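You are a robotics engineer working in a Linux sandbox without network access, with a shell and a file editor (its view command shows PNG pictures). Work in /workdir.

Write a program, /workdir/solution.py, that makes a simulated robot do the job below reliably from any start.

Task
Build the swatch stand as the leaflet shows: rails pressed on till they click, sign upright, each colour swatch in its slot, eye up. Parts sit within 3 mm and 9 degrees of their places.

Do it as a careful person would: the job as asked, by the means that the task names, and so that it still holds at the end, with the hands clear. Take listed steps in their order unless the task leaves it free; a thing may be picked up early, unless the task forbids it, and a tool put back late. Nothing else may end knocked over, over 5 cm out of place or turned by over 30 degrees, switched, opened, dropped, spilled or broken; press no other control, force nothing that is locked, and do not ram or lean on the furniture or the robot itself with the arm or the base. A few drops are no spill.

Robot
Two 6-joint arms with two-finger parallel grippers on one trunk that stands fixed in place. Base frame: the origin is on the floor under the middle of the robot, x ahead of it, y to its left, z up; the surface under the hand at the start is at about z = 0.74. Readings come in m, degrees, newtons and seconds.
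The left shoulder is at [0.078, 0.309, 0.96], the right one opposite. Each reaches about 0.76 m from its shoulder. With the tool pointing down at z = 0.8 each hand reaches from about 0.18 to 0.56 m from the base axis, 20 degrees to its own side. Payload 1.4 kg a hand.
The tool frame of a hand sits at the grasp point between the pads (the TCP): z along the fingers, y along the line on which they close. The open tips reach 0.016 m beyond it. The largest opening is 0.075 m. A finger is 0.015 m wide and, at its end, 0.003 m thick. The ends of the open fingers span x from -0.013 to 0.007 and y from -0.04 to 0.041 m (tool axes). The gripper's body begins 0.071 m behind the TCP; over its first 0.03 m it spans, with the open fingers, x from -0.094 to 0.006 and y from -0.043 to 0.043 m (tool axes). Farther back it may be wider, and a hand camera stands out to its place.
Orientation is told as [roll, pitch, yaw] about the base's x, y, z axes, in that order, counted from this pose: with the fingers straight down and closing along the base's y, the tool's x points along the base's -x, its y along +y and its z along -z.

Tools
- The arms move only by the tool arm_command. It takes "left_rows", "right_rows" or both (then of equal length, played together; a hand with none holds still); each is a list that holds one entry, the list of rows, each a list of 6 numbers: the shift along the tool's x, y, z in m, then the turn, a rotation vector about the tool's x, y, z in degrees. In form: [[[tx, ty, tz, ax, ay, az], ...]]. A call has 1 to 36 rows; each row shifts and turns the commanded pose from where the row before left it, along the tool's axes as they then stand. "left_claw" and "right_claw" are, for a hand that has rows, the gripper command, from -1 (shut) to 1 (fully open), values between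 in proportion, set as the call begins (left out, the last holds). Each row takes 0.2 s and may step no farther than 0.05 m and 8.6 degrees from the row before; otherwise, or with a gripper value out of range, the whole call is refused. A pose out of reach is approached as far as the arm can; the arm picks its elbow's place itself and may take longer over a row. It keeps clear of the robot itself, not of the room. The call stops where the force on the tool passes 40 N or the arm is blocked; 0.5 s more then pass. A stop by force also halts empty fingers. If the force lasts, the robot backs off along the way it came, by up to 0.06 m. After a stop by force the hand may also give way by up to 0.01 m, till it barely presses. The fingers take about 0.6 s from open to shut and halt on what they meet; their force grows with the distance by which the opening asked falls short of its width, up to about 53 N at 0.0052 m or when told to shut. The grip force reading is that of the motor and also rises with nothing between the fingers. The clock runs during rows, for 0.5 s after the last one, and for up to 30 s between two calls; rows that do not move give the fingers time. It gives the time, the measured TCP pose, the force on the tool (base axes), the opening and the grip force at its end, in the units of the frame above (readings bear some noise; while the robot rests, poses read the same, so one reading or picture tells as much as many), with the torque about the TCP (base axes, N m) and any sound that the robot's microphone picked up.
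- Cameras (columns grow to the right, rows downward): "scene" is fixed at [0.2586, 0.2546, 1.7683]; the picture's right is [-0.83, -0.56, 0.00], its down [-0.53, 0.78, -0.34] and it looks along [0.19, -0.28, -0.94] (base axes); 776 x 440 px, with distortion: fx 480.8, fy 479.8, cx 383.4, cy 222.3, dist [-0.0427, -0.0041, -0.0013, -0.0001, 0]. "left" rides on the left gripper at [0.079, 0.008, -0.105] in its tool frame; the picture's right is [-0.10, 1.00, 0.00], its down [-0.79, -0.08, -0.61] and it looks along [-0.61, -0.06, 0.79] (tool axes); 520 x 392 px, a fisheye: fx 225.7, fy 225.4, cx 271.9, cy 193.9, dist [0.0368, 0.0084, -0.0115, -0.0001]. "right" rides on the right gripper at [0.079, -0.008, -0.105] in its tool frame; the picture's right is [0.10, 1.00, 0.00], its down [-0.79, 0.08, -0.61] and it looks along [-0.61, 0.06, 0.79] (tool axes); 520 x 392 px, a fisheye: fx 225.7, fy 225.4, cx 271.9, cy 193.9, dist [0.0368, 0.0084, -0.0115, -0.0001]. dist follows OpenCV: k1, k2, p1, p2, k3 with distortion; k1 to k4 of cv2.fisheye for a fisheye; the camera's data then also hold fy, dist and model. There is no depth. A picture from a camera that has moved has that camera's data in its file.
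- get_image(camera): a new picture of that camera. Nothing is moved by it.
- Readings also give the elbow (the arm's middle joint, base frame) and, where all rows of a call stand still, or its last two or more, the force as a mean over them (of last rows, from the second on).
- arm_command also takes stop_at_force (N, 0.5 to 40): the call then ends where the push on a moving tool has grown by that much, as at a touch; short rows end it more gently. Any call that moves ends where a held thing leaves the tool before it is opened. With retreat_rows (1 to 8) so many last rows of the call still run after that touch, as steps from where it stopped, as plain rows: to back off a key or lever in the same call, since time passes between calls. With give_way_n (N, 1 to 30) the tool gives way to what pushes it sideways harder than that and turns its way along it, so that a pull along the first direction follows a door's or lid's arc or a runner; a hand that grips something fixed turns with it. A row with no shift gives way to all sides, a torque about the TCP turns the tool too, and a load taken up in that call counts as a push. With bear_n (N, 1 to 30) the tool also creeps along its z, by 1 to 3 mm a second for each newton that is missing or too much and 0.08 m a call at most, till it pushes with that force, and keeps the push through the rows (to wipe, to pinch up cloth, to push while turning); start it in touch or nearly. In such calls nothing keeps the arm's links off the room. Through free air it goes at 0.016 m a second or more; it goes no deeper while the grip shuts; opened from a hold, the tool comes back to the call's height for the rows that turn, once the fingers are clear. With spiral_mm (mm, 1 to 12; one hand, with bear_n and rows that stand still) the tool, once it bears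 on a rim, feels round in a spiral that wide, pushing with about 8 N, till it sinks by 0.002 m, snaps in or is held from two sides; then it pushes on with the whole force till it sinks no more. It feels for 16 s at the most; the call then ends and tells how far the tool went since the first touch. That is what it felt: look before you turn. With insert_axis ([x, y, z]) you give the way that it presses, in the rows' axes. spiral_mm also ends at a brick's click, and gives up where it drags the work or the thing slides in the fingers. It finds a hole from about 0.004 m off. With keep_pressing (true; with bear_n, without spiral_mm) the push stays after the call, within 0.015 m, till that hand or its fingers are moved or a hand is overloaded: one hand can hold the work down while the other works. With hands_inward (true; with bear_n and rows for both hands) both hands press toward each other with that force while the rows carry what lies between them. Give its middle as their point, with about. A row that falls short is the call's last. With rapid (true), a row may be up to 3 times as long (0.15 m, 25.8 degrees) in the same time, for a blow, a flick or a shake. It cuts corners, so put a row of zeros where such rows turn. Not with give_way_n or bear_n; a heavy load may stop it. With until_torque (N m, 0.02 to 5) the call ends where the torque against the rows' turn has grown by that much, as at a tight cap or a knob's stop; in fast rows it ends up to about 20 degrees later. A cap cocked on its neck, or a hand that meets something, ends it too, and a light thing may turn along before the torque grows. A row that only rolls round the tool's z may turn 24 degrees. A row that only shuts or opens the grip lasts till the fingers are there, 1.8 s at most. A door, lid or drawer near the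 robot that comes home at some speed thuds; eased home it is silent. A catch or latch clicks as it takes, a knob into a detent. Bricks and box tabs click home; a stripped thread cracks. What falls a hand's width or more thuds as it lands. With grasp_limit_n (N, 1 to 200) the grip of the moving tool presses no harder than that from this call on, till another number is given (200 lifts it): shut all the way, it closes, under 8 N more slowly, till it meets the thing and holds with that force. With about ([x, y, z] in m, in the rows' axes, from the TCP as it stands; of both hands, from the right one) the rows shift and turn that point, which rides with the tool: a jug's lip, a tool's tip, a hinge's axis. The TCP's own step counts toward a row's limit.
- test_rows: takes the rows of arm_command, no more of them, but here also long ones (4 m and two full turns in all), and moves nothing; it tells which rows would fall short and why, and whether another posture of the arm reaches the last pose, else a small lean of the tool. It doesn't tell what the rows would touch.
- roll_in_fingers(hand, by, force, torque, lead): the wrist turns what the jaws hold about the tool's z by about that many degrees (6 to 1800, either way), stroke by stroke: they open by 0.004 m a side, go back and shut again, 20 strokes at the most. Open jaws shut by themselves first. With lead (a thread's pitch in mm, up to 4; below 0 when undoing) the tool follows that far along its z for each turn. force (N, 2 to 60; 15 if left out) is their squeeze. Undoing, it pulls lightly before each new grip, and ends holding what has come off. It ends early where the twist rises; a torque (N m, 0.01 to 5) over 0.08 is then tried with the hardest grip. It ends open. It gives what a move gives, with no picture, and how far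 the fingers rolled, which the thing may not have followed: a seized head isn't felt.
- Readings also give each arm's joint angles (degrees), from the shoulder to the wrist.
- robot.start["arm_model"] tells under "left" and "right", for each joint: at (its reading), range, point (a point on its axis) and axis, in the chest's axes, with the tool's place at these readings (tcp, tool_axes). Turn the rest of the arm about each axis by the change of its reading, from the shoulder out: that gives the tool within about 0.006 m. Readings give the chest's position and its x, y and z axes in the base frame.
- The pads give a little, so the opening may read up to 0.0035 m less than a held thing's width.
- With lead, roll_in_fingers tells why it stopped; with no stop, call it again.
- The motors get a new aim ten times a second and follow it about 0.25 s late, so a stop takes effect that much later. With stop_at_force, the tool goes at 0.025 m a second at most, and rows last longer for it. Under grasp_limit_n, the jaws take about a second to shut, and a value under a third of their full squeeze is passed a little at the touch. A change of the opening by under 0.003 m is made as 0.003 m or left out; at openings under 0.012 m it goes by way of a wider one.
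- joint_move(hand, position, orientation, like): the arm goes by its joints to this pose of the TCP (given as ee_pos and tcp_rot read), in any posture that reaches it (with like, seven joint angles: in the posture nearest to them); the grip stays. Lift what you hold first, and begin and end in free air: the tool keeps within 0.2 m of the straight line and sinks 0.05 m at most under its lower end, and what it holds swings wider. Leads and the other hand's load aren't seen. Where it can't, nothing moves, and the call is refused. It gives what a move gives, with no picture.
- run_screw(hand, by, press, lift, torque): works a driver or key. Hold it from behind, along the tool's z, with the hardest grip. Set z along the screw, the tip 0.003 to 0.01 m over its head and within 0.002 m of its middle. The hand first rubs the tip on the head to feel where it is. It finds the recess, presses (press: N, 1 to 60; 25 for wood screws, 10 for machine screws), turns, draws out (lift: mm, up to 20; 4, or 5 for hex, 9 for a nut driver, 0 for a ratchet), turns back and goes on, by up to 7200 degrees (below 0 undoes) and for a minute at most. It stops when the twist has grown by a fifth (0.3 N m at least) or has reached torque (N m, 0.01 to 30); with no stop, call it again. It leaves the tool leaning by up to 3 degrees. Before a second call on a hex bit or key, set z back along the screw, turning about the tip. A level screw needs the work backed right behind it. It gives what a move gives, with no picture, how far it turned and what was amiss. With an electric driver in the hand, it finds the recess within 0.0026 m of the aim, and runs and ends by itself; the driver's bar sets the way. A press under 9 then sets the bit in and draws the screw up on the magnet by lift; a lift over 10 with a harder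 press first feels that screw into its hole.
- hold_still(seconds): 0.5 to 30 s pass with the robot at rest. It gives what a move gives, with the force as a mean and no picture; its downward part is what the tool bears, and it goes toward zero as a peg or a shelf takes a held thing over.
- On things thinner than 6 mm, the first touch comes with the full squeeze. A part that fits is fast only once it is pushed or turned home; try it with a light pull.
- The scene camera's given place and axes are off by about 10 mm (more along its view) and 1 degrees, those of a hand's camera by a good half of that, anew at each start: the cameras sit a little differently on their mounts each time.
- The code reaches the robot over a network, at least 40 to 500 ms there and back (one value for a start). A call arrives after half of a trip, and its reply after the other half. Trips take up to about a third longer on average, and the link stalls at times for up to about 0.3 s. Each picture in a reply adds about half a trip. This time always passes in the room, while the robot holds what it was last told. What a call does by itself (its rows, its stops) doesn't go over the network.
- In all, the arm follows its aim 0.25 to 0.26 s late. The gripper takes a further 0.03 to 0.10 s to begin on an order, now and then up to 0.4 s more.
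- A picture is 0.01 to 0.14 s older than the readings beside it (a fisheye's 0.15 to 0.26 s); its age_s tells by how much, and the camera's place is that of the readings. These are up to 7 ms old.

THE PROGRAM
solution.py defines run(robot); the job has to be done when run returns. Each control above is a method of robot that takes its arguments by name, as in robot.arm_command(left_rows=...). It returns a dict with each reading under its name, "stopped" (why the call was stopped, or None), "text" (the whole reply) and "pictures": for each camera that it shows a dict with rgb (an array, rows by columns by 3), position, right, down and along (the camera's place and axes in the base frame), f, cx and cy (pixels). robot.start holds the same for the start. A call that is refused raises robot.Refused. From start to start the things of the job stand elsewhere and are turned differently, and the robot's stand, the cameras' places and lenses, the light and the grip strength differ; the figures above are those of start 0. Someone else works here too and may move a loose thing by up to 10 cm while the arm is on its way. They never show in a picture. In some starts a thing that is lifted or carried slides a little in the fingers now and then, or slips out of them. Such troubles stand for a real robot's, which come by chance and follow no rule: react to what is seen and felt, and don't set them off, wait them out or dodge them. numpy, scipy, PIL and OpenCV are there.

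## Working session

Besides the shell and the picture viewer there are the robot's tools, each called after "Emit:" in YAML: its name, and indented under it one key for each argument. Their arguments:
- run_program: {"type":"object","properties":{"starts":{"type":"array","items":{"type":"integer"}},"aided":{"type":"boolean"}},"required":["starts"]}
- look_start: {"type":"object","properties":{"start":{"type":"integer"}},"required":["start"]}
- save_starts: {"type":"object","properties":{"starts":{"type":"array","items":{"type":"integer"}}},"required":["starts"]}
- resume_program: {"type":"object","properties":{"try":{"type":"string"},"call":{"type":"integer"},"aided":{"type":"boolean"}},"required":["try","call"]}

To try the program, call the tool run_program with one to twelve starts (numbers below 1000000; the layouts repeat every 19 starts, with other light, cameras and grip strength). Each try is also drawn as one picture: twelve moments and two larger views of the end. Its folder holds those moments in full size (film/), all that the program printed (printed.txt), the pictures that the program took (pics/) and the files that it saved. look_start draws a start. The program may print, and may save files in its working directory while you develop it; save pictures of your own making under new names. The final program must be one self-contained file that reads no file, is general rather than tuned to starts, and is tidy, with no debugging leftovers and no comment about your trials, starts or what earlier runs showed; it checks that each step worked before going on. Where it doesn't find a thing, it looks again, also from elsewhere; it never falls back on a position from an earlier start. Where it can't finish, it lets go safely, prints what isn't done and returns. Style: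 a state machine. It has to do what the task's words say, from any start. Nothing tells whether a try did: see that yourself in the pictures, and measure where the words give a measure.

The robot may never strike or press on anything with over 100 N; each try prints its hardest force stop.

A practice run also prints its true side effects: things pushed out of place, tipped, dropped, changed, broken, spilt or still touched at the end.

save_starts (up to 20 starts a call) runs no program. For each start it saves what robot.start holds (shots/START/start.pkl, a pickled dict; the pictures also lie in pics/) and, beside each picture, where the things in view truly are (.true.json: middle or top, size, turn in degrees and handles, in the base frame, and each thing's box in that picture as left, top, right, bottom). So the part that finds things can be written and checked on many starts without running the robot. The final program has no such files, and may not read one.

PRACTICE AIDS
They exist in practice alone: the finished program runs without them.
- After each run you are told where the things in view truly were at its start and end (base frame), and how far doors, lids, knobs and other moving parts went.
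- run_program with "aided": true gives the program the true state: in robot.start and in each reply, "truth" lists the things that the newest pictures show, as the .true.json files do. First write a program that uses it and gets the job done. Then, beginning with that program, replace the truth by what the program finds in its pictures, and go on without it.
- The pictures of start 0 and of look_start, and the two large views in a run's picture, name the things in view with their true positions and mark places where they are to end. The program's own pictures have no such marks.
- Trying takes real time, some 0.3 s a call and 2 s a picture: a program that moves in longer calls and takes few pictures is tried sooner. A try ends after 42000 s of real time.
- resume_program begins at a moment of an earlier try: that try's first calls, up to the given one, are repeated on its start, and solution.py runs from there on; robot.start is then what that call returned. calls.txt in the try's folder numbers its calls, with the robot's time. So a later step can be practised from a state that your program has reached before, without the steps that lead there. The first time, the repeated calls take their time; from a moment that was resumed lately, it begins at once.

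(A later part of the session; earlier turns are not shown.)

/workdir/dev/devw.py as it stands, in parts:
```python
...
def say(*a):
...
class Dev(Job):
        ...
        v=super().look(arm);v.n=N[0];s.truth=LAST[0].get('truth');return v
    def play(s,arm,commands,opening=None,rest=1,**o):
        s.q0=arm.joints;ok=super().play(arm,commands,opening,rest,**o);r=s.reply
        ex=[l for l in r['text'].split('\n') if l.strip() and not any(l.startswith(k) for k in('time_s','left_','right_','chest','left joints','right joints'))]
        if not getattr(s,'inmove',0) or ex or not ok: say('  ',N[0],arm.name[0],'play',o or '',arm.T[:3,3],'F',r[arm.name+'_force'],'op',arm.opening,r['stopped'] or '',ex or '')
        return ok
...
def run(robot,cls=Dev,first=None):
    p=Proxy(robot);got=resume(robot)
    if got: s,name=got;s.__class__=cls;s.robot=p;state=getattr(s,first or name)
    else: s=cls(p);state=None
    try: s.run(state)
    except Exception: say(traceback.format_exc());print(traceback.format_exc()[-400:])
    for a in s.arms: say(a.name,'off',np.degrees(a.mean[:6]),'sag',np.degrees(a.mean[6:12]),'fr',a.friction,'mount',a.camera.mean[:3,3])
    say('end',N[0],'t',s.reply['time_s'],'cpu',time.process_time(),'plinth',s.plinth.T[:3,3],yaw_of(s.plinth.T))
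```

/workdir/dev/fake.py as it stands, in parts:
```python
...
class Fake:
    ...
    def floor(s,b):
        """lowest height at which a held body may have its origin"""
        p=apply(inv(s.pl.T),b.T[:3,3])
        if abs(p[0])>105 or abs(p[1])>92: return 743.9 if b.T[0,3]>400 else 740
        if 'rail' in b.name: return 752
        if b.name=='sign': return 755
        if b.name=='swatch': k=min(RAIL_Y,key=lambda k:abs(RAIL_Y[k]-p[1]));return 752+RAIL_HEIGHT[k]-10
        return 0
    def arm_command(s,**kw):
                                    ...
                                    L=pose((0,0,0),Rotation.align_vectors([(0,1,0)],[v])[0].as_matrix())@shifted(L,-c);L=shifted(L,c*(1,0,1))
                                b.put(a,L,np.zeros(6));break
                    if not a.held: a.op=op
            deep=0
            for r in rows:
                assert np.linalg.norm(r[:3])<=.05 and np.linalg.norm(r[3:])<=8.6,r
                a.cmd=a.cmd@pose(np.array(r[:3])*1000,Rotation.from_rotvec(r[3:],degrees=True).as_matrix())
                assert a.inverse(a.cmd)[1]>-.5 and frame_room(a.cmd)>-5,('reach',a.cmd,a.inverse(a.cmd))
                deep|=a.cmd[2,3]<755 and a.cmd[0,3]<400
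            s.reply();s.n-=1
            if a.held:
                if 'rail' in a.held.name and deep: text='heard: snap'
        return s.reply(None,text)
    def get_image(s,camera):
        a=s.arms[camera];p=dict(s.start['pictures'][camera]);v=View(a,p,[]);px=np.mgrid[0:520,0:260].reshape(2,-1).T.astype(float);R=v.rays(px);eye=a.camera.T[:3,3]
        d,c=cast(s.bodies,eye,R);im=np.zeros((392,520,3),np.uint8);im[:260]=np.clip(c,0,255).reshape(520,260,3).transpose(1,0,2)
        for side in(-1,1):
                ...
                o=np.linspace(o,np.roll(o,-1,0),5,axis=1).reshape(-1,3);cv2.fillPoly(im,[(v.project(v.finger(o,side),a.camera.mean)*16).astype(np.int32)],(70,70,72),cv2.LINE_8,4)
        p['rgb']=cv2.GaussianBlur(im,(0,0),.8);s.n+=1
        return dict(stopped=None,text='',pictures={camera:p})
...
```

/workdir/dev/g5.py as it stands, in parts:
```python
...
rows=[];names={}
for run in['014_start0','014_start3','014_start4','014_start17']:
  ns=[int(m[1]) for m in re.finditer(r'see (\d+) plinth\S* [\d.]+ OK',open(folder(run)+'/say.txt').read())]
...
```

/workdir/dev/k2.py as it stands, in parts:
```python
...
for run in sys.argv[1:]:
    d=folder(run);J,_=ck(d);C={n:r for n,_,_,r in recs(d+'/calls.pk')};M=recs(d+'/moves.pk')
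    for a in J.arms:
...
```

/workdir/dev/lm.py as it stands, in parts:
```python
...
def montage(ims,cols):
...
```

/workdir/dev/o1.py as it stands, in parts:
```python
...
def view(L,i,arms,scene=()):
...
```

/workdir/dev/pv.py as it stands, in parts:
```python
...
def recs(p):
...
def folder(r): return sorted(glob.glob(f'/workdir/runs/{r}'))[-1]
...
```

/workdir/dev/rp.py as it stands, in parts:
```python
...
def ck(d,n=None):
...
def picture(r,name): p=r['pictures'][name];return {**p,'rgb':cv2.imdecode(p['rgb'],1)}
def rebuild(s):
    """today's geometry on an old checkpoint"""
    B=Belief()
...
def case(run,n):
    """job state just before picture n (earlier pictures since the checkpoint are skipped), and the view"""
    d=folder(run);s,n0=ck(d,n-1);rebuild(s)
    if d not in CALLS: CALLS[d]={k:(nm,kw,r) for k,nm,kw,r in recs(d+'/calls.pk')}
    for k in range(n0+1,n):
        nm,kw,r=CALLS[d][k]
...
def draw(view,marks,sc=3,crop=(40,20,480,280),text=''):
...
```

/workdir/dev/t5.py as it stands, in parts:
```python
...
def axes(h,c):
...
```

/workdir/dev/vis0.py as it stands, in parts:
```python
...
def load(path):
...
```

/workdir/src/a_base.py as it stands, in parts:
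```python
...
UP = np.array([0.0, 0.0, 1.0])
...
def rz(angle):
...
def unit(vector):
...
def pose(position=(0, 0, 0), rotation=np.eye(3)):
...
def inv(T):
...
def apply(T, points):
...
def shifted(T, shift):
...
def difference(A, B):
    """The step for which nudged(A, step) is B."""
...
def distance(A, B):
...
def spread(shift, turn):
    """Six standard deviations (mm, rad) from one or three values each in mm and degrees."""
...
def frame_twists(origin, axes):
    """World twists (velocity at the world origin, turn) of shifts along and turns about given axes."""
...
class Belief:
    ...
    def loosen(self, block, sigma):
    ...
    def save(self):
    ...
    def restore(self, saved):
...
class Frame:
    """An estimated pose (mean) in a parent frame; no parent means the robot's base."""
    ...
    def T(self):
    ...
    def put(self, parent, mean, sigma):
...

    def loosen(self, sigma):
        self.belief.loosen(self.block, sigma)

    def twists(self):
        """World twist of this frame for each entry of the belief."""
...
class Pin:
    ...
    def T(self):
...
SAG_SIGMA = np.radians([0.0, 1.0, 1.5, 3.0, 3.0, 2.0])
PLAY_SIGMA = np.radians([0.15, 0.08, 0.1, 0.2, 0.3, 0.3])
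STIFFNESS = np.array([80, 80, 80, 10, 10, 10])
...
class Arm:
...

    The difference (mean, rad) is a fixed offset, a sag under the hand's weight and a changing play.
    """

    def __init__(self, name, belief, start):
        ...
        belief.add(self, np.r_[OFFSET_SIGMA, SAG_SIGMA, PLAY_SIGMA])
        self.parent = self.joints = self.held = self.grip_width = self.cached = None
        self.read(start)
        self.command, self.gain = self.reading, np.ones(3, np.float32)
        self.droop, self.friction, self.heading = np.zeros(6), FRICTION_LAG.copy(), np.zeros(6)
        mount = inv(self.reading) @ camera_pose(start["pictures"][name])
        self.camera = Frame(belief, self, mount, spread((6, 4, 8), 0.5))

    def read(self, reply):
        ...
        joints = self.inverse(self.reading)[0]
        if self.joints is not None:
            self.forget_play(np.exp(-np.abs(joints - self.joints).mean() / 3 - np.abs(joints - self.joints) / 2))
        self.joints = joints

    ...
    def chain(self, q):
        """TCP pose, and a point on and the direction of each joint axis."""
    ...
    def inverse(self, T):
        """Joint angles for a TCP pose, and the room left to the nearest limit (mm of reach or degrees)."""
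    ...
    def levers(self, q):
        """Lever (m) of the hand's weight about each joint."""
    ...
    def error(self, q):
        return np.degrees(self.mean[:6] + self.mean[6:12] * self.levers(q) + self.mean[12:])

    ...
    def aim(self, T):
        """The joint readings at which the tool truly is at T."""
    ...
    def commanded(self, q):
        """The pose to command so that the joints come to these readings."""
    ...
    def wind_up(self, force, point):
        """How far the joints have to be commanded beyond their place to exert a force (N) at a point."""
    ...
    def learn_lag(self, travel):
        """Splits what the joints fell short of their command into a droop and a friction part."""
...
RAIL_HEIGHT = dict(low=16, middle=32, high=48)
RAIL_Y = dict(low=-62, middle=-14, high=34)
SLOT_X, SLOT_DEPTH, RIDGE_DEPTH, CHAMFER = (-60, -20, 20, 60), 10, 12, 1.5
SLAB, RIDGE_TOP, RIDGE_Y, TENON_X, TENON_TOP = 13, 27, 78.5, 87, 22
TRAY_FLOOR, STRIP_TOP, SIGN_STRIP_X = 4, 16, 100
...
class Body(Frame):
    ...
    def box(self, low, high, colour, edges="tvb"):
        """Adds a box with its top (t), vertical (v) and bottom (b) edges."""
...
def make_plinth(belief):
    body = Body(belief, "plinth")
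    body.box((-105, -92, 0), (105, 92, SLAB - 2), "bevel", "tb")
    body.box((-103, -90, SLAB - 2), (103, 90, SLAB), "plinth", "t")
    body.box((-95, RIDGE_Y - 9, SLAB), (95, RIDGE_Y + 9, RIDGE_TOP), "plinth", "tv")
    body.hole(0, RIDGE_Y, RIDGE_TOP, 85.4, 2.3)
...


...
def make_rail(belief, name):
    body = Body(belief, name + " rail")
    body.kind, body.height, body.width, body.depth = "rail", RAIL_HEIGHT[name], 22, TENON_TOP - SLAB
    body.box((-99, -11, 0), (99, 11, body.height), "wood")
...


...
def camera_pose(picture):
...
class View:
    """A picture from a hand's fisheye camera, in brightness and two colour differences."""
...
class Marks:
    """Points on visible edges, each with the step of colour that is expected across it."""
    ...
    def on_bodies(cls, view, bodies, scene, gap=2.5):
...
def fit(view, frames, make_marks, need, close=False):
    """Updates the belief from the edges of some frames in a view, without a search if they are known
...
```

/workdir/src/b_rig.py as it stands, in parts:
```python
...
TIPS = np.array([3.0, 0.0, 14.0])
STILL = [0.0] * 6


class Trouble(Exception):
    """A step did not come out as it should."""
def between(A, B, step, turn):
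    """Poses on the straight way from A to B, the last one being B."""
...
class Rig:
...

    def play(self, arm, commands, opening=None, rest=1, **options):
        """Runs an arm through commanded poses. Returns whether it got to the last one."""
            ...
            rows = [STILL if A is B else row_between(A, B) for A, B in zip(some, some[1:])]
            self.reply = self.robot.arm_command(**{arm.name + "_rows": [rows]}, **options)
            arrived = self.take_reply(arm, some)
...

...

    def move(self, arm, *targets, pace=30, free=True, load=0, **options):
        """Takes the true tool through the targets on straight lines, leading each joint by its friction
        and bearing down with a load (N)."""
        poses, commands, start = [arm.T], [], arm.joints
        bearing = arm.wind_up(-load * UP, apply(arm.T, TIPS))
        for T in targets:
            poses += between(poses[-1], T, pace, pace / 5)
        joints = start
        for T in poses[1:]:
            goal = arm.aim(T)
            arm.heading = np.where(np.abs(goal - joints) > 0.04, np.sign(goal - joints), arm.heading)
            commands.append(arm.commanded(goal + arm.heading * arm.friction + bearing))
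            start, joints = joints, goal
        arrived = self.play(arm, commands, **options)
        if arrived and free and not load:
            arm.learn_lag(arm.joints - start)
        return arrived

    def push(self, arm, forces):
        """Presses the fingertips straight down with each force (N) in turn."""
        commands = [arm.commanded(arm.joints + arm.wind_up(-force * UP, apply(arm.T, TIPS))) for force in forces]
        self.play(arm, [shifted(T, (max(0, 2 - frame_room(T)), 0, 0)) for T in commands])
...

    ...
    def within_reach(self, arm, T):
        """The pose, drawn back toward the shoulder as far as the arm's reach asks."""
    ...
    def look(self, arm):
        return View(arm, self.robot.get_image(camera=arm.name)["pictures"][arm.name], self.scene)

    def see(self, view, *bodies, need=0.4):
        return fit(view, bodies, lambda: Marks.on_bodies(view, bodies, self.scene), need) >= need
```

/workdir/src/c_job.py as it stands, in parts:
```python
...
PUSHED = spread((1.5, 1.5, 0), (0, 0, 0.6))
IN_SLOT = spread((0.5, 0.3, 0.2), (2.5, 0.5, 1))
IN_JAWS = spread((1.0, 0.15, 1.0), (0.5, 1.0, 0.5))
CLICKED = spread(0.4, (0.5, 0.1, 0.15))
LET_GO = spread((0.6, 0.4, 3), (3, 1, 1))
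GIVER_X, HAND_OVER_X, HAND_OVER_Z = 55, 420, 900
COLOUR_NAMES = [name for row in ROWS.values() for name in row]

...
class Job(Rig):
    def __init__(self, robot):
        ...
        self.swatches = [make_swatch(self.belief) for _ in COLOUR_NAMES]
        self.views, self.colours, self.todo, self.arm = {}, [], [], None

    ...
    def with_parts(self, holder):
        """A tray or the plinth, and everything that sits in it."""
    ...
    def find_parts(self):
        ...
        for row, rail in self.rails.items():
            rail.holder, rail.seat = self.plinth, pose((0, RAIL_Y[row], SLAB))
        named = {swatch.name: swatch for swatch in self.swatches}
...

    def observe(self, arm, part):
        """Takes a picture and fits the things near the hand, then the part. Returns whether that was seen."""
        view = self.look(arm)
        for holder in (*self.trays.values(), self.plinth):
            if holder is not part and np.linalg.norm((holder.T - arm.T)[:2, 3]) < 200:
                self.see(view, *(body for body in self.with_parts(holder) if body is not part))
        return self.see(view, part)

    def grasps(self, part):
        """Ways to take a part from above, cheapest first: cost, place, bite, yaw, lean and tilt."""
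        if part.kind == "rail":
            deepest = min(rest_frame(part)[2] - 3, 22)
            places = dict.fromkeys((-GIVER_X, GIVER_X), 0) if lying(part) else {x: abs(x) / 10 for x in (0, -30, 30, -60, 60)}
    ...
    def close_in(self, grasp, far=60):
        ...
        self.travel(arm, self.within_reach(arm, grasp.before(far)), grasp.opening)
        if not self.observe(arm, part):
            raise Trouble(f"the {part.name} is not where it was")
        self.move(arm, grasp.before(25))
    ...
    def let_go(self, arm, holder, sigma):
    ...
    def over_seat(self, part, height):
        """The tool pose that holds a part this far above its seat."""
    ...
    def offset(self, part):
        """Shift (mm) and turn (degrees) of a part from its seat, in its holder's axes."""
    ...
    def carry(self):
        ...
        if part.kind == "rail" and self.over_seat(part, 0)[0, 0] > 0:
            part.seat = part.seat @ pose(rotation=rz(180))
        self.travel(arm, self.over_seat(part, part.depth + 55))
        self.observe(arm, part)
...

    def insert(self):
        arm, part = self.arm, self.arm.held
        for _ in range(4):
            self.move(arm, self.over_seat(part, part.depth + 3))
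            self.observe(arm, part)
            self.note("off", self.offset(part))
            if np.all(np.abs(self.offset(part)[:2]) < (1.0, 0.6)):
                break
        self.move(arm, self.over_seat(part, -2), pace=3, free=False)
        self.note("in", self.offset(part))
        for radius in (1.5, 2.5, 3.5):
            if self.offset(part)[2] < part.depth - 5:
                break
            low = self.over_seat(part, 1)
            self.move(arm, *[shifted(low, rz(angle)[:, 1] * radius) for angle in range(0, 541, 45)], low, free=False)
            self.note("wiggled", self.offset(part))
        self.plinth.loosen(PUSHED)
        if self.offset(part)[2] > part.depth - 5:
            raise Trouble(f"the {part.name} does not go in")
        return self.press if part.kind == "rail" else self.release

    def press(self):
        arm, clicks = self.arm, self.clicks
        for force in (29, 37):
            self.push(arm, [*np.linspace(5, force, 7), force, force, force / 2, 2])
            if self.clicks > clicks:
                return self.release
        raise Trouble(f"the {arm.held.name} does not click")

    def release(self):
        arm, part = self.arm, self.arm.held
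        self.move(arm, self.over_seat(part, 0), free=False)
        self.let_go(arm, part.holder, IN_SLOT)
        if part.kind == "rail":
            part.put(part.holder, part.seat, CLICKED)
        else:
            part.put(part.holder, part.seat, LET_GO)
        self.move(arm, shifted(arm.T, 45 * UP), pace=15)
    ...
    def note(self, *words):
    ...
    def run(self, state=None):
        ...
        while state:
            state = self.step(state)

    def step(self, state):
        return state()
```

```bash
cd /workdir; python3 - <<'E'
s=open('src/a_base.py').read()
s=s.replace('''    body.box((-105, -92, 0), (105, 92, SLAB - 2), "bevel", "tb")
    body.box((-103, -90, SLAB - 2), (103, 90, SLAB), "plinth", "t")
''','''    body.box((-105, -92, 5), (105, 92, SLAB - 2), "bevel", "tb")
    body.box((-103, -90, 3), (103, 90, SLAB), "plinth", "t")
''')
open('src/a_base.py','w').write(s)
E
cat > dev/g2.py <<'E'
from rp import *
import a_base,shutil
rows=[]
def seq(d,f,C,MV,ks):
    s=pickle.load(open(f,'rb'))[0];rebuild(s);arm=s.arm;prev=None;mean0=arm.mean.copy();mean0[12:]=0;cam0=arm.camera.mean;B=s.with_parts(s.plinth);p=np.zeros((3,6));b=np.array([.05,.1,.2])[:,None]
    for r in B[1:]: r.put(s.plinth,shifted(r.seat,UP*(13.4-r.seat[2,3])),np.zeros(6)) if r.kind=='rail' else 0
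    err=lambda:np.degrees(mean0[:6]+mean0[6:12]*arm.levers(arm.joints))
    for k in ks:
        if k not in C: break
        if C[k][0]=='arm_command':
            q0=arm.joints
            for a in s.arms:a.read(C[k][2])
            p=np.clip(p-(arm.joints-q0),-b,b)
            if k not in MV or MV[k]['o'].get('free')==False or MV[k]['o'].get('load'):
                prev=None
                if '014' in d or '010' in d: break
            else: m=MV[k]
            continue
        v=View(arm,picture(C[k][2],arm.name),s.scene)
        for it in range(2): s.plinth.loosen(spread(1.5,.5));q=a_base.fit(v,B,lambda:Marks.on_bodies(v,B,s.scene),.3)
        tool=inv(s.plinth.T)@arm.camera.T@inv(cam0)
        if prev is None: P0=arm.chain(arm.joints+err())[0]@inv(tool)
        e=arm.inverse(P0@tool)[0]-arm.joints-err();x=np.vstack([m['head'],m['cmd']-m['q'],p,e])
        if prev is not None: rows.append(x-prev)
        prev=x
for run in['014_start0','014_start3','014_start4','014_start17','010_start0','015_start3','017_start3']:
  d=folder(run);o=110*(run[:3]>'014');C={k:(nm,kw,r) for k,nm,kw,r in recs(d+'/calls.pk')};MV={m['n']:m for m in recs(d+'/moves.pk')}
  for f in sorted(glob.glob(d+'/ck_*'+('exp.pk' if o else 'carry.pk'))):
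    n0=int(os.path.basename(f).split('_')[1]);seq(d,f,C,MV,range(n0+1,n0+200))
R=np.array(rows);np.save('/tmp/play.npy',R);print(len(R))
for j in range(6):
    y=R[:,-1,j];print(j,'sd',y.std().round(3),*[f'{n} {x@y/(x@x):.2f} res {(y-x*(x@y/(x@x))).std():.3f};' for n,x in zip(['head','torque','b.05','b.1','b.2'],R[:,:-1,j].T)])
E
cd dev; OMP_NUM_THREADS=1 python3 g2.py
```

```text
79
0 sd 0.133 head -0.09 res 0.079; torque -0.23 res 0.128; b.05 1.98 res 0.074; b.1 1.09 res 0.073; b.2 0.67 res 0.081;
1 sd 0.082 head -0.01 res 0.081; torque -0.01 res 0.081; b.05 0.14 res 0.081; b.1 0.03 res 0.081; b.2 -0.02 res 0.082;
2 sd 0.11 head -0.01 res 0.110; torque 0.02 res 0.109; b.05 0.55 res 0.106; b.1 0.28 res 0.106; b.2 0.14 res 0.107;
3 sd 0.085 head -0.02 res 0.084; torque -0.01 res 0.085; b.05 0.40 res 0.082; b.1 0.20 res 0.082; b.2 0.11 res 0.082;
4 sd 0.084 head -0.01 res 0.083; torque -0.01 res 0.084; b.05 0.21 res 0.082; b.1 0.11 res 0.082; b.2 0.10 res 0.081;
5 sd 0.076 head -0.03 res 0.071; torque -0.02 res 0.076; b.05 0.61 res 0.066; b.1 0.33 res 0.066; b.2 0.23 res 0.066;
```

```bash
cd /workdir; python3 - <<'E'
s=open('src/a_base.py').read()
s=s.replace("PLAY_SIGMA = np.radians([0.15, 0.08, 0.1, 0.2, 0.3, 0.3])","PLAY_SIGMA = np.radians([0.1, 0.08, 0.1, 0.2, 0.3, 0.3])\nBACKLASH = np.array([0.1, 0, 0, 0, 0, 0.04])")
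s=s.replace("""    The difference (mean, rad) is a fixed offset, a sag under the hand's weight and a changing play.
""","""    The difference (mean, rad) is a fixed offset, a sag under the hand's weight and a changing play;
    the slack of the gears comes on top of it.
""")
s=s.replace("""        self.parent = self.joints = self.held = self.grip_width = self.cached = None
""","""        self.parent = self.joints = self.held = self.grip_width = self.cached = None
        self.slack = np.zeros(6)
""")
s=s.replace("""        if self.joints is not None:
            self.forget_play""","""        if self.joints is not None:
            self.slack = np.clip(self.slack - (joints - self.joints), -BACKLASH, BACKLASH)
            self.forget_play""")
s=s.replace("self.mean[6:12] * self.levers(q) + self.mean[12:])","self.mean[6:12] * self.levers(q) + self.mean[12:]) + self.slack")
s=s.replace("""    def loosen(self, sigma):
        self.belief.loosen(self.block, sigma)

    def twists""","""    def loosen(self, sigma, pivot=None):
        \"\"\"Allows for a motion by shifts and by turns about a pivot, both in the parent's axes.\"\"\"
        lever = np.zeros(3) if pivot is None else pivot - self.mean[:3, 3]
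        motions = frame_twists(lever, np.eye(3)) * sigma
        self.belief.cov[np.ix_(self.block, self.block)] += motions @ motions.T

    def twists""")
open('src/a_base.py','w').write(s)
s=open('src/b_rig.py').read()
a=s.index("    def move(");b=s.index("    def push(")
s=s[:a]+'''    def move(self, arm, *targets, pace=30, free=True, load=0, **options):
        """Takes the true tool through the targets on straight lines, leading each joint by its friction.
        With a load (N), the held part bears down and is dragged along."""
        poses, commands, start = [arm.T], [], arm.joints
        for T in targets:
            poses += between(poses[-1], T, pace, pace / 5)
        joints = start
        for before, T in zip(poses, poses[1:]):
            goal = arm.aim(T)
            arm.heading = np.where(np.abs(goal - joints) > 0.04, np.sign(goal - joints), arm.heading)
            lead = arm.heading * (arm.friction + BACKLASH) + arm.slack
            if load:
                lead += arm.wind_up(load * (DRAG * unit((T - before)[:3, 3] + 1e-9) - UP), arm.held.T[:3, 3])
            commands.append(arm.commanded(goal + lead))
            start, joints = joints, goal
        arrived = self.play(arm, commands, **options)
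        if arrived and free and not load:
            arm.learn_lag(arm.joints - start)
        return arrived

'''+s[b:]
s=s.replace("STILL = [0.0] * 6\n","STILL = [0.0] * 6\nDRAG = 0.15\n")
s=s.replace('''        return fit(view, bodies, lambda: Marks.on_bodies(view, bodies, self.scene), need) >= need''','''        """Fits bodies to a view. Returns the agreement, or 0 if it is less than needed."""
        score = fit(view, bodies, lambda: Marks.on_bodies(view, bodies, self.scene), need)
        return score * (score >= need)

    def follow(self, view, bodies, sigmas, pivot=None):
        """Like see, but while the fit is poor allows for ever wider motions of the first body."""
        start, best, result = self.belief.save(), 0.0, None
        for sigma in sigmas:
            bodies[0].loosen(sigma, pivot)
            score = self.see(view, *bodies)
            if score > best + 0.06:
                best, result = score, self.belief.save()
            self.belief.restore(start)
            if best > 0.72:
                break
        self.belief.restore(result or start)
        return best''')
open('src/b_rig.py','w').write(s)
E
cat > dev/g6.py <<'E'
from rp import *
import a_base
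ims=[]
SL=spread((1,0.1,1),(0.2,1,0.2))
for run,ns in[('014_start0',(112,114,116,118,124))]:
  prev=None
  for n in ns:
    s,arm,v=case(run,n);b=s.todo[0];T0=b.mean
    if prev is not None: b.mean=prev
    q=s.follow(v,[b],[SL*.5,SL*3,SL*7],TIPS);prev=b.mean;d=difference(T0,b.mean);print(n,q,apply(inv(b.mean),TIPS),np.degrees(d[3:]),b.mean[:3,2])
    ims.append(draw(v,[Marks.on_bodies(v,[b],s.scene)],3,(190,10,330,270),f'{q:.2f}'))
cv2.imwrite('/workdir/v/a.png',montage(ims,5))
E
sed -i 's/^def rebuild(s):/def rebuild(s):\n    for a in s.arms: a.slack=getattr(a,"slack",np.zeros(6))/' dev/rp.py; cd dev; OMP_NUM_THREADS=1 python3 g6.py; sed -n 165,190p ../runs/014_start0/say.txt | cut -c1-150
```

```text
112 0.0 [ 328.22 -607.12 -729.16] [0. 0. 0.] [-0.  0.  1.]
114 0.0 [ 328.22 -607.12 -729.16] [-112.14  120.06   19.8 ] [-0.  0.  1.]
116 0.0 [ 328.22 -607.12 -729.16] [-112.14  120.06   19.8 ] [-0.  0.  1.]
118 0.0 [ 328.22 -607.12 -729.16] [-112.12  120.11   19.93] [-0.  0.  1.]
124 0.0 [ 328.22 -607.12 -729.16] [-112.12  120.11   19.93] [-0.  0.  1.]
  # grasp high rail 7.08 left 46 [  0.   22.  180.   20.   -9.    8.7]
   99 r to [ 330. -340.  930.] err [1.  0.2 2.2] [ 0.2 -0.4 -0.3] F [ 3.  1. -1.] op 36.3
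   100 l to [617.6 287.  843. ] err [ 0.4 -3.2  7.8] [ 0.1 -0.3 -0.2] F [5. 0. 2.] op 46.2
   see 101 tray+ 0.87 OK 459 d [-2.1 -0.8 -0.8] [-0.   0.4 -0.1]
   see 101 high rail 0.75 OK 322 d [-0.9  0.4 -0.8] [ 0.1  0.1 -0.1]
   102 l to [622.4 287.  808.7] err [ 1.1 -0.8  3.5] [ 0.1 -0.9  0.1] F [-12.   1.   1.] op 46.2
   see 103 tray+ 0.87 OK 434 d [8.2 1.7 4.2] [ 0.4 -1.6 -0. ]
   see 103 high rail 0.1 FAIL 325 d [0. 0. 0.] [0. 0. 0.]
   104 l to [622.8 286.5 808.7] err [-0.4 -0.1 -7.6] [-0.1  0.3  0.1] F [-15.   0.  -0.] op 46.2
   105 l to [626.8 286.2 784.1] err [0.7 0.  3.5] [-0.  -0.   0.1] F [0. 0. 1.] op 46.2
   see 106 tray+ 0.89 OK 333 d [-1.   0.1  0.1] [-0.1  0.2  0.1]
   see 106 high rail 0.6 OK 288 d [ 0.2  0.6 -0.3] [-0.1  0.   0.2]
   107 l to [627.  286.2 783.9] err [ 2.4 -0.2  3.9] [-0.1 -0.7 -0.1] F [ 1. -1.  0.] op 46.2
   108 l to [627.  286.2 783.9] err [-3.5  1.2 -2.5] [0.4 0.4 0.2] F [-1.  0. -1.] op 46.2
   109 l play  [624.9 287.7 783.1] F [-1.9, 0.5, 0.2] op 21.6  
   110 l to [624.9 287.7 801.1] err [ -4.5   0.5 -10.7] [ 0.1  1.7 -0.2] F [-10.   1.  -0.] op 21.6
   111 l to [612.9 288.  848.1] err [ -7.2   1.4 -10.6] [0.  1.9 0. ] F [-1.  0. -2.] op 21.6
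   see 112 tray+ 0.86 OK 510 d [0.5 0.3 0.5] [ 0.1 -0.1  0. ]
   see 112 high rail 0.48 OK 191 d [0.  1.2 0.1] [ 0.4 -0.1  0.2]
== 112 carry t 199.6 cpu 25.31
   113 l to [372.8 -38.1 855.6] err [ 1.1 -3.7  1.4] [-0.3 -0.1 -0.4] F [  8. -10.  -1.] op 21.6
   see 114 plinth+ 0.86 OK 811 d [-0.5 -1.3  0.8] [-0.3  0.  -0.1]
   see 114 high rail 0.42 OK 195 d [-0.1  0.   0. ] [-0.1  0.   0. ]
   115 l to [372.6 -38.  815.6] err [ 0.7 -1.2  1.4] [-0.2 -0.1  0.1] F [-4.  4. -1.] op 21.6
   see 116 plinth+ 0.85 OK 971 d [0.3 0.1 0.2] [-0.1  0.1  0.1]
   see 116 high rail 0.45 OK 195 d [ 0.  -0.  -0.1] [-0.  0.  0.]
```

```bash
cd /workdir/dev; sed -i 's/(112,114,116,118,124)/(114,116,118,124)/' g6.py; OMP_NUM_THREADS=1 python3 g6.py; cp ../v/a.png ../v/b.png; python3 pv.py 014_start0 1.4 3 101 103 106; python3 -c "
import cv2,numpy as np
a,b=cv2.imread('../v/a.png'),cv2.imread('../v/b.png');b=cv2.resize(b,None,fx=.8,fy=.8);w=max(a.shape[1],b.shape[1]);cv2.imwrite('../v/a.png',np.vstack([np.pad(x,((0,0),(0,w-x.shape[1]),(0,0))) for x in(a,b)]))"
```

```text
114 0.84268963 [-0.83  0.14 27.24] [ 0.02 -0.67  0.03] [-0.33  0.   -0.94]
116 0.8288798 [-0.96  0.13 27.93] [ 0.01 -0.31  0.05] [-0.34  0.   -0.94]
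118 0.81080776 [-1.53  0.16 29.87] [-0.08  0.    0.1 ] [-0.34  0.   -0.94]
124 0.85634506 [-1.71  0.15 30.54] [-0.08  0.5   0.11] [-0.35  0.   -0.94]
```

View /workdir/v/a.png

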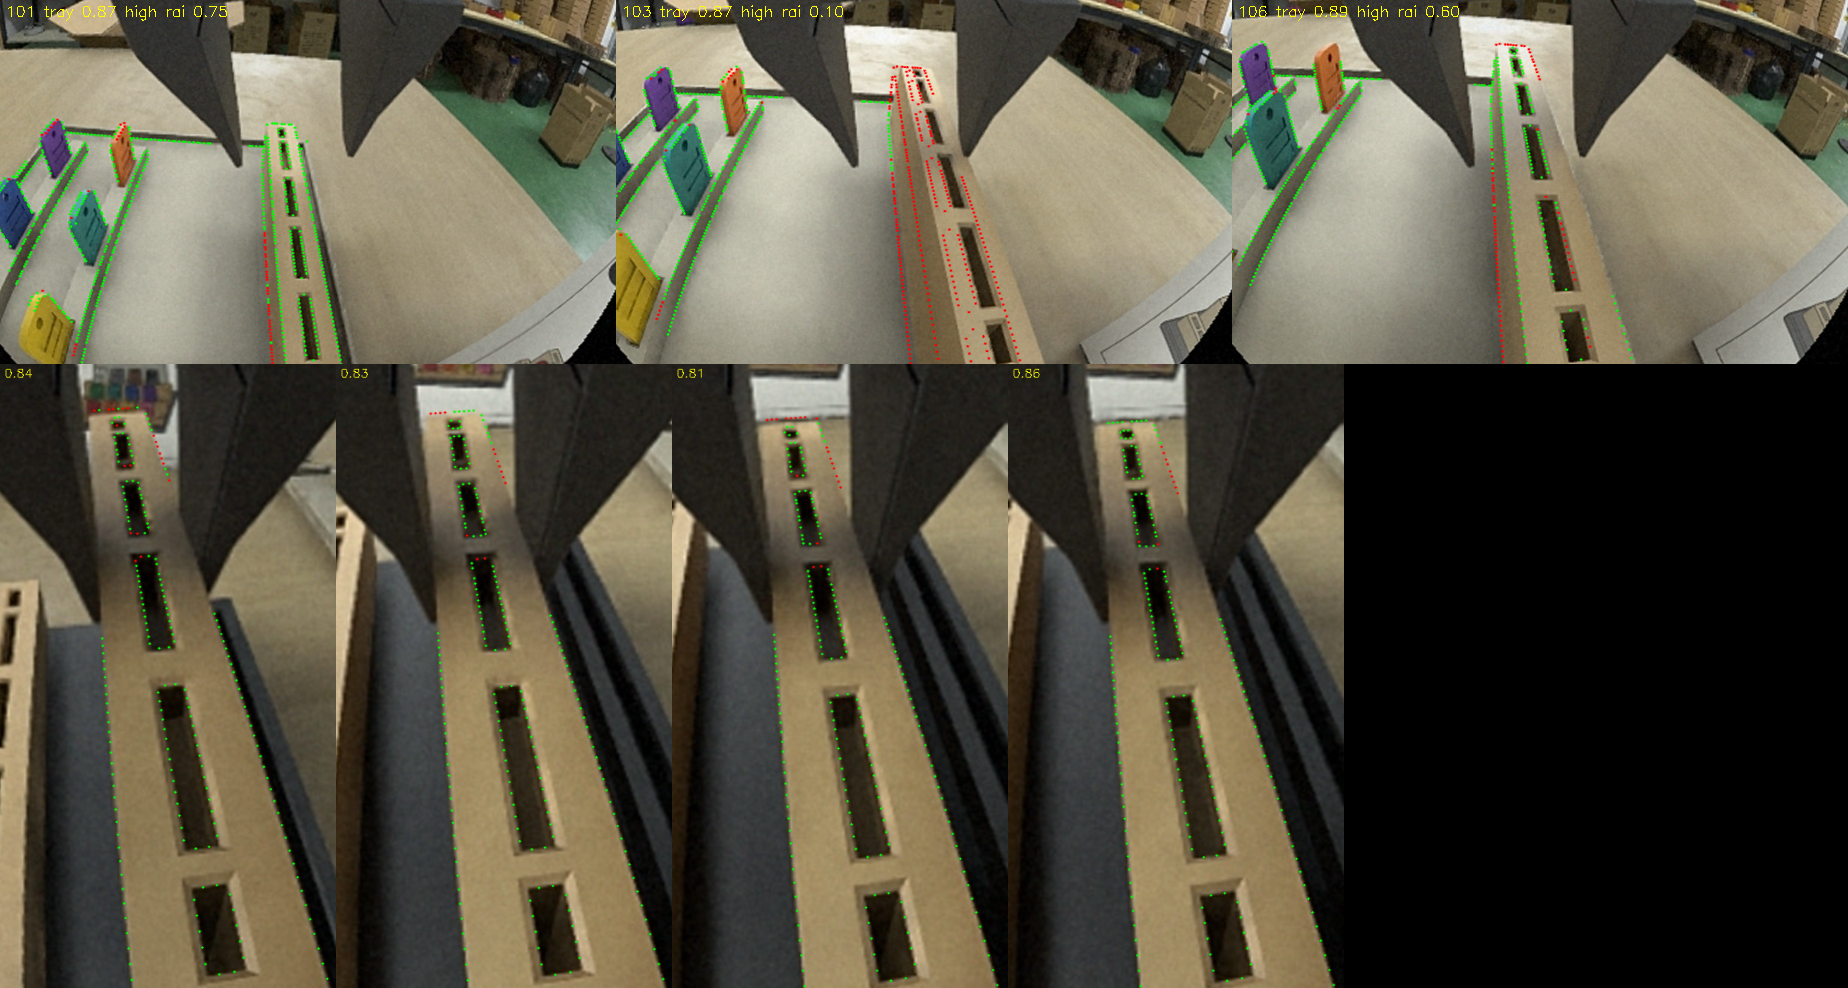

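```bash
cd /workdir/dev; cat > g7.py <<'E'
from rp import *
for run in['014_start0','014_start3','014_start4','014_start17']:
  d=folder(run);s,_=ck(d,0);M={a.name:a.camera.mean for a in s.arms};out=[];big=[]
  for k,nm,kw,r in recs(d+'/calls.pk'):
    if nm!='get_image':
        for a in s.arms:a.read(r)
        t=r['time_s']
    else:
        a=[a for a in s.arms if a.name==kw['camera']][0];p=r['pictures'][a.name];x=difference(a.reading,camera_pose(p)@inv(M[a.name]));out.append(np.linalg.norm(x[:3]))
        if out[-1]>.6: big.append((k,x[:3].round(1).tolist()))
  print(run,np.percentile(out,[50,90,100]),big[:8],{k:v for k,v in p.items() if k in('age_s',)},list(r.keys()))
d=folder('014_start0')
for m in recs(d+'/moves.pk'):
    if 100<=m['n']<=111: print(m['n'],m['q'],'cmd-q',m['cmd']-m['q'],'play',np.degrees(m['mean'][12:]))
E
OMP_NUM_THREADS=1 python3 g7.py
```

```text
Traceback (most recent call last):
  File "/workdir/dev/g7.py", line 6, in <module>
    for a in s.arms:a.read(r)
                    ~~~~~~^^^
  File "/workdir/src/a_base.py", line 228, in read
    self.slack = np.clip(self.slack - (joints - self.joints), -BACKLASH, BACKLASH)
                         ^^^^^^^^^^
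AttributeError: 'Arm' object has no attribute 'slack'. Did you mean: 'block'?
```

```bash
cd /workdir/dev; sed -i 's/s,_=ck(d,0);/s,_=ck(d,0);rebuild(s);/' g7.py; OMP_NUM_THREADS=1 python3 g7.py
```

```text
014_start0 [0.8  1.7  6.37] [(12, [0.2, -0.6, -0.8]), (14, [0.6, -0.9, -0.8]), (16, [1.0, 0.5, -0.0]), (21, [0.3, -1.2, -0.1]), (23, [1.1, 0.8, -0.2]), (26, [0.2, 0.4, -1.0]), (37, [-0.4, -0.5, -0.5]), (42, [-0.2, -0.2, -0.5])] {'age_s': 0.232} ['stopped', 'text', 'time_s', 'left_ee_pos', 'left_tcp_rot', 'left_force', 'left_moment', 'left_opening', 'left_gripper_force', 'left_joint angles', 'left_elbow', 'right_ee_pos', 'right_tcp_rot', 'right_force', 'right_moment', 'right_opening', 'right_gripper_force', 'right_joint angles', 'right_elbow', "left joints allow a turn about the tool's z of", 'chest position', 'chest axes']
014_start3 [0.55 0.83 1.37] [(16, [-0.7, 0.2, -0.2]), (21, [0.6, 0.1, 0.0]), (23, [-0.8, 0.9, 0.2]), (29, [-0.6, 0.2, 0.1]), (34, [-0.6, 0.1, 0.2]), (38, [-0.6, -0.0, -0.3]), (44, [0.6, 0.7, -0.3]), (53, [-0.6, 0.2, -0.4])] {'age_s': 0.232} ['stopped', 'text', 'time_s', 'left_ee_pos', 'left_tcp_rot', 'left_force', 'left_moment', 'left_opening', 'left_gripper_force', 'left_joint angles', 'left_elbow', 'right_ee_pos', 'right_tcp_rot', 'right_force', 'right_moment', 'right_opening', 'right_gripper_force', 'right_joint angles', 'right_elbow', "left joints allow a turn about the tool's z of", 'chest position', 'chest axes']
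014_start4 [0.71 1.59 2.49] [(14, [-1.1, -0.7, 0.3]), (16, [0.7, -1.0, -0.2]), (19, [-0.8, 0.1, -0.4]), (21, [-1.5, -0.9, 0.1]), (23, [0.7, -0.7, -0.2]), (26, [0.4, -0.7, 0.0]), (29, [-1.2, -0.3, 0.1]), (32, [0.7, -1.5, 0.2])] {'age_s': 0.185} ['stopped', 'text', 'time_s', 'left_ee_pos', 'left_tcp_rot', 'left_force', 'left_moment', 'left_opening', 'left_gripper_force', 'left_joint angles', 'left_elbow', 'right_ee_pos', 'right_tcp_rot', 'right_force', 'right_moment', 'right_opening', 'right_gripper_force', 'right_joint angles', 'right_elbow', "left joints allow a turn about the tool's z of", 'chest position', 'chest axes']
014_start17 [0.79 1.3  1.46] [(14, [-0.5, 0.7, 0.1]), (16, [-0.9, -0.9, -0.2]), (21, [-0.3, 1.2, -0.1]), (23, [-1.1, -0.6, 0.1]), (26, [-0.4, -0.6, 0.5]), (29, [-0.3, -0.1, 0.6]), (32, [-0.7, 0.6, 0.6]), (34, [-0.8, 0.4, 0.4])] {'age_s': 0.257} ['stopped', 'text', 'taken', 'pictures']
100 [-2.4  71.31 21.31 79.7  18.85 87.59] cmd-q [ 0.12 -1.21  3.99 -2.26  0.01  0.17] play [-0.  0.  0.  0.  0. -0.]
102 [-2.19 69.95 33.13 68.67 18.85 87.59] cmd-q [ 0.18  1.1  -0.21  0.47 -0.   -0.23] play [ 0.03 -0.02 -0.   -0.   -0.03  0.01]
104 [-2.04 72.51 29.89 69.93 18.92 87.35] cmd-q [ 0.15 -0.47  0.3  -0.11  0.33 -0.26] play [ 0.    0.05  0.05  0.24 -0.29  0.09]
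105 [-2.06 75.32 27.49 69.34 18.93 87.4 ] cmd-q [ 0.14 -0.8   2.44 -1.92  0.34 -0.33] play [ 0.    0.01  0.01  0.13 -0.21  0.07]
107 [-1.96 74.26 29.73 67.57 18.72 87.33] cmd-q [ 0.18 -0.57  1.26 -0.71 -0.18  0.15] play [-0.08  0.01 -0.   -0.02 -0.04 -0.03]
108 [-2.01 73.61 32.35 66.84 19.16 87.64] cmd-q [ 0.22  1.01 -1.88  0.89 -0.05 -0.08] play [-0.06  0.   -0.   -0.01 -0.03 -0.02]
110 [-1.97 76.2  24.9  73.11 19.14 87.31] cmd-q [ 0.21 -1.51  1.15 -1.12  0.09  0.2 ] play [-0.02  0.   -0.   -0.   -0.01 -0.01]
111 [-1.92 66.84 32.83 74.76 19.05 87.44] cmd-q [ 0.08  0.   -2.47  0.95  0.17  0.1 ] play [-0.01  0.   -0.   -0.   -0.   -0.  ]
```

```bash
cd /workdir/dev; cat > g7.py <<'E'
from rp import *
for run,lo,hi in[('014_start0',0,10),('014_start0',100,104),('014_start17',110,135)]:
  d=folder(run);s,_=ck(d,0);rebuild(s);M={a.name:a.camera.mean for a in s.arms};prev=None
  for k,nm,kw,r in recs(d+'/calls.pk'):
    if nm!='get_image':
        old=[a.reading for a in s.arms]
        for a in s.arms:a.read(r)
        if lo<=k<=hi:
            for a,o in zip(s.arms,old):
                x=difference(o,a.reading)
                if np.linalg.norm(x[:3])<2 and a.name+'_rows' not in kw and np.abs(x).max()>1e-4: print('  ',k,a.name,'idle change',x[:3],np.degrees(x[3:]))
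    elif lo<=k<=hi:
        a=[a for a in s.arms if a.name==kw['camera']][0];p=r['pictures'][a.name];x=difference(a.reading,camera_pose(p)@inv(M[a.name]))
        print(k,a.name,x[:3],np.degrees(x[3:]),p['age_s'],r['taken'] if k<3 else '')
print({k:v for k,v in p.items() if k!='rgb'},r['text'],r['taken'])
E
OMP_NUM_THREADS=1 python3 g7.py
```

```text
   1 right idle change [ 0.  -0.1  0. ] [0. 0. 0.]
3 left [ 0.04 -0.13 -0.25] [-0.06  0.07  0.03] 0.213 
5 left [-0.12  0.07 -0.38] [-0.06  0.01 -0.03] 0.213 
   6 left idle change [ 0.1 -0.1  0. ] [0. 0. 0.]
8 right [ 0.17  0.05 -0.11] [-0.02  0.04 -0.11] 0.232 
10 right [-0.03  0.14  0.37] [ 0.02  0.07 -0.08] 0.252 
   100 right idle change [-0.1 -0.2 -0.2] [0. 0. 0.]
101 left [-0.62 -0.64 -2.87] [-0.07  0.44  0.03] 0.212 
103 left [-3.25 -0.48 -5.45] [ 0.02  1.02 -0.01] 0.23 
   104 right idle change [-0.1  0.   0. ] [0. 0. 0.]
110 left [-0.08 -0.79  0.6 ] [0.01 0.11 0.04] 0.211 
   111 right idle change [ 0.  -0.1  0.1] [-0.   0.  -0.1]
112 left [-0.79  0.87  0.65] [ 0.03 -0.06  0.  ] 0.214 
   113 right idle change [0. 0. 0.] [ 0.  -0.   0.1]
114 left [-1.06  0.31  0.19] [ 0.07 -0.02  0.02] 0.198 
   115 right idle change [-0.1 -0.1  0. ] [-0.   0.  -0.1]
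   116 right idle change [0.  0.1 0. ] [0. 0. 0.]
117 left [-0.65  0.81  0.23] [ 0.07 -0.16 -0.01] 0.182 
   119 right idle change [ 0.  -0.1  0. ] [0. 0. 0.]
   120 right idle change [0.  0.1 0. ] [0. 0. 0.]
   121 right idle change [ 0.  -0.1  0. ] [0. 0. 0.]
123 left [-0.7   1.06  0.72] [ 0.08 -0.14  0.01] 0.184 
   124 right idle change [ 0.  -0.1  0.1] [ 0.  -0.1  0. ]
125 left [ 0.07 -0.14  0.26] [-0.02 -0.    0.06] 0.202 
   126 right idle change [0.  0.1 0. ] [0. 0. 0.]
127 left [0.1  0.23 0.17] [-0.04  0.    0.03] 0.199 
129 left [ 0.56 -0.03  0.41] [-0.09 -0.    0.01] 0.196 
131 left [ 0.23 -0.22  0.43] [-0.02  0.    0.04] 0.184 
133 left [ 0.47 -0.06  0.52] [-0.04 -0.06  0.05] 0.204 
135 left [-0.05  0.18  0.54] [-0.01 -0.02  0.01] 0.192 
{'position': array([ 0.26, -0.04,  0.86]), 'right': array([ 0.03,  1.  , -0.  ]), 'down': array([ 0.51, -0.01,  0.86]), 'along': array([ 0.86, -0.03, -0.51]), 'f': 225.7, 'cx': 271.9, 'cy': 193.9, 'fy': 225.4, 'dist': array([ 0.04,  0.01, -0.01, -0.  ]), 'model': 'fisheye', 'age_s': 0.192} taken 
```

```bash
cd /workdir; python3 - <<'E'
s=open('src/a_base.py').read()
s=s.replace("""        mount = inv(self.reading) @ camera_pose(start["pictures"][name])
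        self.camera = Frame(belief, self, mount, spread((6, 4, 8), 0.5))""","""        self.mount = inv(self.reading) @ camera_pose(start["pictures"][name])
        self.camera = Frame(belief, self, self.mount, spread((6, 4, 8), 0.5))""")
s=s.replace("RAIL_HEIGHT[name], 22, TENON_TOP - SLAB","RAIL_HEIGHT[name], 22, TENON_TOP - RAIL_Z")
s=s.replace("SLAB, RIDGE_TOP, RIDGE_Y, TENON_X, TENON_TOP = 13, 27, 78.5, 87, 22","SLAB, RAIL_Z, RIDGE_TOP, RIDGE_Y, TENON_X, TENON_TOP = 13, 13.4, 27, 78.5, 87, 22")
open('src/a_base.py','w').write(s)
s=open('src/b_rig.py').read()
s=s.replace("def play(self, arm, commands, opening=None, rest=1, **options):","def play(self, arm, commands, opening=None, rest=3, **options):")
s=s.replace("""        return View(arm, self.robot.get_image(camera=arm.name)["pictures"][arm.name], self.scene)
""","""        \"\"\"A picture taken once the arm has come to rest.\"\"\"
        for _ in range(3):
            picture = self.robot.get_image(camera=arm.name)["pictures"][arm.name]
            if distance(camera_pose(picture), arm.reading @ arm.mount)[0] < 0.7:
                break
            self.play(arm, [])
        return View(arm, picture, self.scene)
""")
open('src/b_rig.py','w').write(s)
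s=open('src/c_job.py').read()
s=s.replace("CLICKED = spread(0.4, (0.5, 0.1, 0.15))","SLID = spread((0.5, 0.05, 0.5), (0.1, 0.5, 0.1))\nCLICKED = spread(0.3, (0.5, 0.1, 0.1))")
s=s.replace("pose((0, RAIL_Y[row], SLAB))","pose((0, RAIL_Y[row], RAIL_Z))")
s=s.replace("COLOUR_NAMES = ","FEELING_SPOTS = ((0, 0), (0, 2), (0, -2), (2.5, -1), (2.5, 1.5), (-2.5, 1), (-2.5, -1.5), (0, -4), (0, 4))\nCOLOUR_NAMES = ",1)
a=s.index("    def observe(");b=s.index("    def grasps(")
s=s[:a]+'''    def observe(self, arm, part):
        """Takes a picture and fits the things near the hand, then the part. Returns how well that fits."""
        view = self.look(arm)
        for holder in (*self.trays.values(), self.plinth):
            if holder is not part and np.linalg.norm((holder.T - arm.T)[:2, 3]) < 200:
                bodies = [body for body in self.with_parts(holder) if body is not part]
                self.follow(view, bodies, [k * PUSHED for k in ((0, 1, 5) if holder is self.plinth else (0,))])
        if part.parent in self.arms:
            return self.follow(view, [part], [k * SLID for k in (1, 5, 12)], TIPS)
        return self.follow(view, [part], [k * PUSHED for k in ((0,) if part.parent else (0, 1, 5))])

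'''+s[b:]
s=s.replace('''        if not self.observe(arm, part):
            raise Trouble(f"the {part.name} is not where it was")''','''        if not self.observe(arm, part) and part.kind != "swatch":
            raise Trouble(f"the {part.name} is not where it was")''')
s=s.replace("            part.seat = part.seat @ pose(rotation=rz(180))\n","            part.mean = part.mean @ pose(rotation=rz(180))\n")
a=s.index("    def insert(");b=s.index("    def release(")
s=s[:a]+'''    def insert(self):
        arm, part = self.arm, self.arm.held
        self.clicks = 0
        for _ in range(4):
            self.move(arm, self.over_seat(part, part.depth + 3))
            self.observe(arm, part)
            self.note("off", self.offset(part))
            if np.all(np.abs(self.offset(part)[:2]) < (0.9, 0.7)):
                break
        self.move(arm, self.over_seat(part, 0), pace=3, free=False)
        self.note("in", self.offset(part))
        return self.feel

    def feel(self):
        """Circles and twists a part that stands on the rim, at one spot after the other, till it sinks in."""
        arm, part = self.arm, self.arm.held
        rim = self.offset(part)[2]
        for spot in FEELING_SPOTS:
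            here = self.offset(part)
            if here[2] < part.depth - 4.5:
                return self.press if part.kind == "rail" else self.release
            middle = np.r_[here[:2] if here[2] < rim - 0.8 else spot, min(here[2], part.depth)]
            way = [pose(middle + 2 * rz(angle)[:, 1], rz(2 * np.sin(np.radians(1.5 * angle)))) for angle in range(0, 481, 30)]
            self.move(arm, *[part.holder.T @ part.seat @ T @ inv(part.mean) for T in (*way, pose(middle))], load=4.5)
            self.note("felt", spot, self.offset(part))
        raise Trouble(f"the {part.name} does not go in")

    def press(self):
        arm = self.arm
        for force in (29, 37):
            if not self.clicks:
                self.push(arm, [*np.linspace(5, force, 7), force, force, force / 2, 2])
        if not self.clicks:
            raise Trouble(f"the {arm.held.name} does not click")
        return self.release

'''+s[b:]
s=s.replace('''        self.move(arm, self.over_seat(part, 0), free=False)
        self.let_go(arm, part.holder, IN_SLOT)
''','''        self.plinth.loosen(PUSHED)
        self.move(arm, shifted(arm.T, -self.offset(part)[2] * UP), free=False)
        self.note("let go", self.offset(part))
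        self.let_go(arm, part.holder, IN_SLOT)
''')
s=s.replace('''            state = self.step(state)
''','''            try:
                state = self.step(state)
            except Trouble as trouble:
                self.note("TROUBLE", trouble)
                state = self.recover

    def recover(self):
        self.troubles += 1
        if self.troubles > 3:
            return None
        arm = self.arm
        self.move(arm, self.within_reach(arm, shifted(arm.T, 50 * UP)))
        return self.carry if arm.held else self.pick
''')
s=s.replace("self.views, self.colours, self.todo, self.arm = {}, [], [], None","self.views, self.colours, self.todo, self.arm, self.troubles = {}, [], [], None, 0")
open('src/c_job.py','w').write(s)
s=open('dev/devw.py').read()
s=s.replace("def play(s,arm,commands,opening=None,rest=1,**o):","def play(s,arm,commands,opening=None,rest=3,**o):")
s=s.replace("say(traceback.format_exc());print(traceback.format_exc()[-400:])","say(traceback.format_exc());print(traceback.format_exc()[-150:])")
open('dev/devw.py','w').write(s)
s=open('dev/fake.py').read()
s=s.replace("return 752\n","return 753.4\n").replace("return 752+RAIL_HEIGHT","return 753.4+RAIL_HEIGHT").replace("p['rgb']=cv2.GaussianBlur(im,(0,0),.8)","T=a.reading@a.mount;p.update(position=T[:3,3]/1000,right=T[:3,0],down=T[:3,1],along=T[:3,2]);p['rgb']=cv2.GaussianBlur(im,(0,0),.8)").replace("a.cmd[2,3]<755","a.cmd[2,3]<756")
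open('dev/fake.py','w').write(s)
E
rm dev/resume.txt; printf "import sys;sys.path.insert(0,'/workdir/dev')\nfrom devw import run\n" > solution.py; OMP_NUM_THREADS=1 python3 dev/fake.py 4; grep -c . runs/fake_start4/say.txt; grep 'TROUBLE\|Error\|^end' runs/fake_start4/say.txt
```

```text
calls 483
881
end 483 t 481.0 cpu 113.75 plinth [373.9  42.6 740.2] -179.94
```

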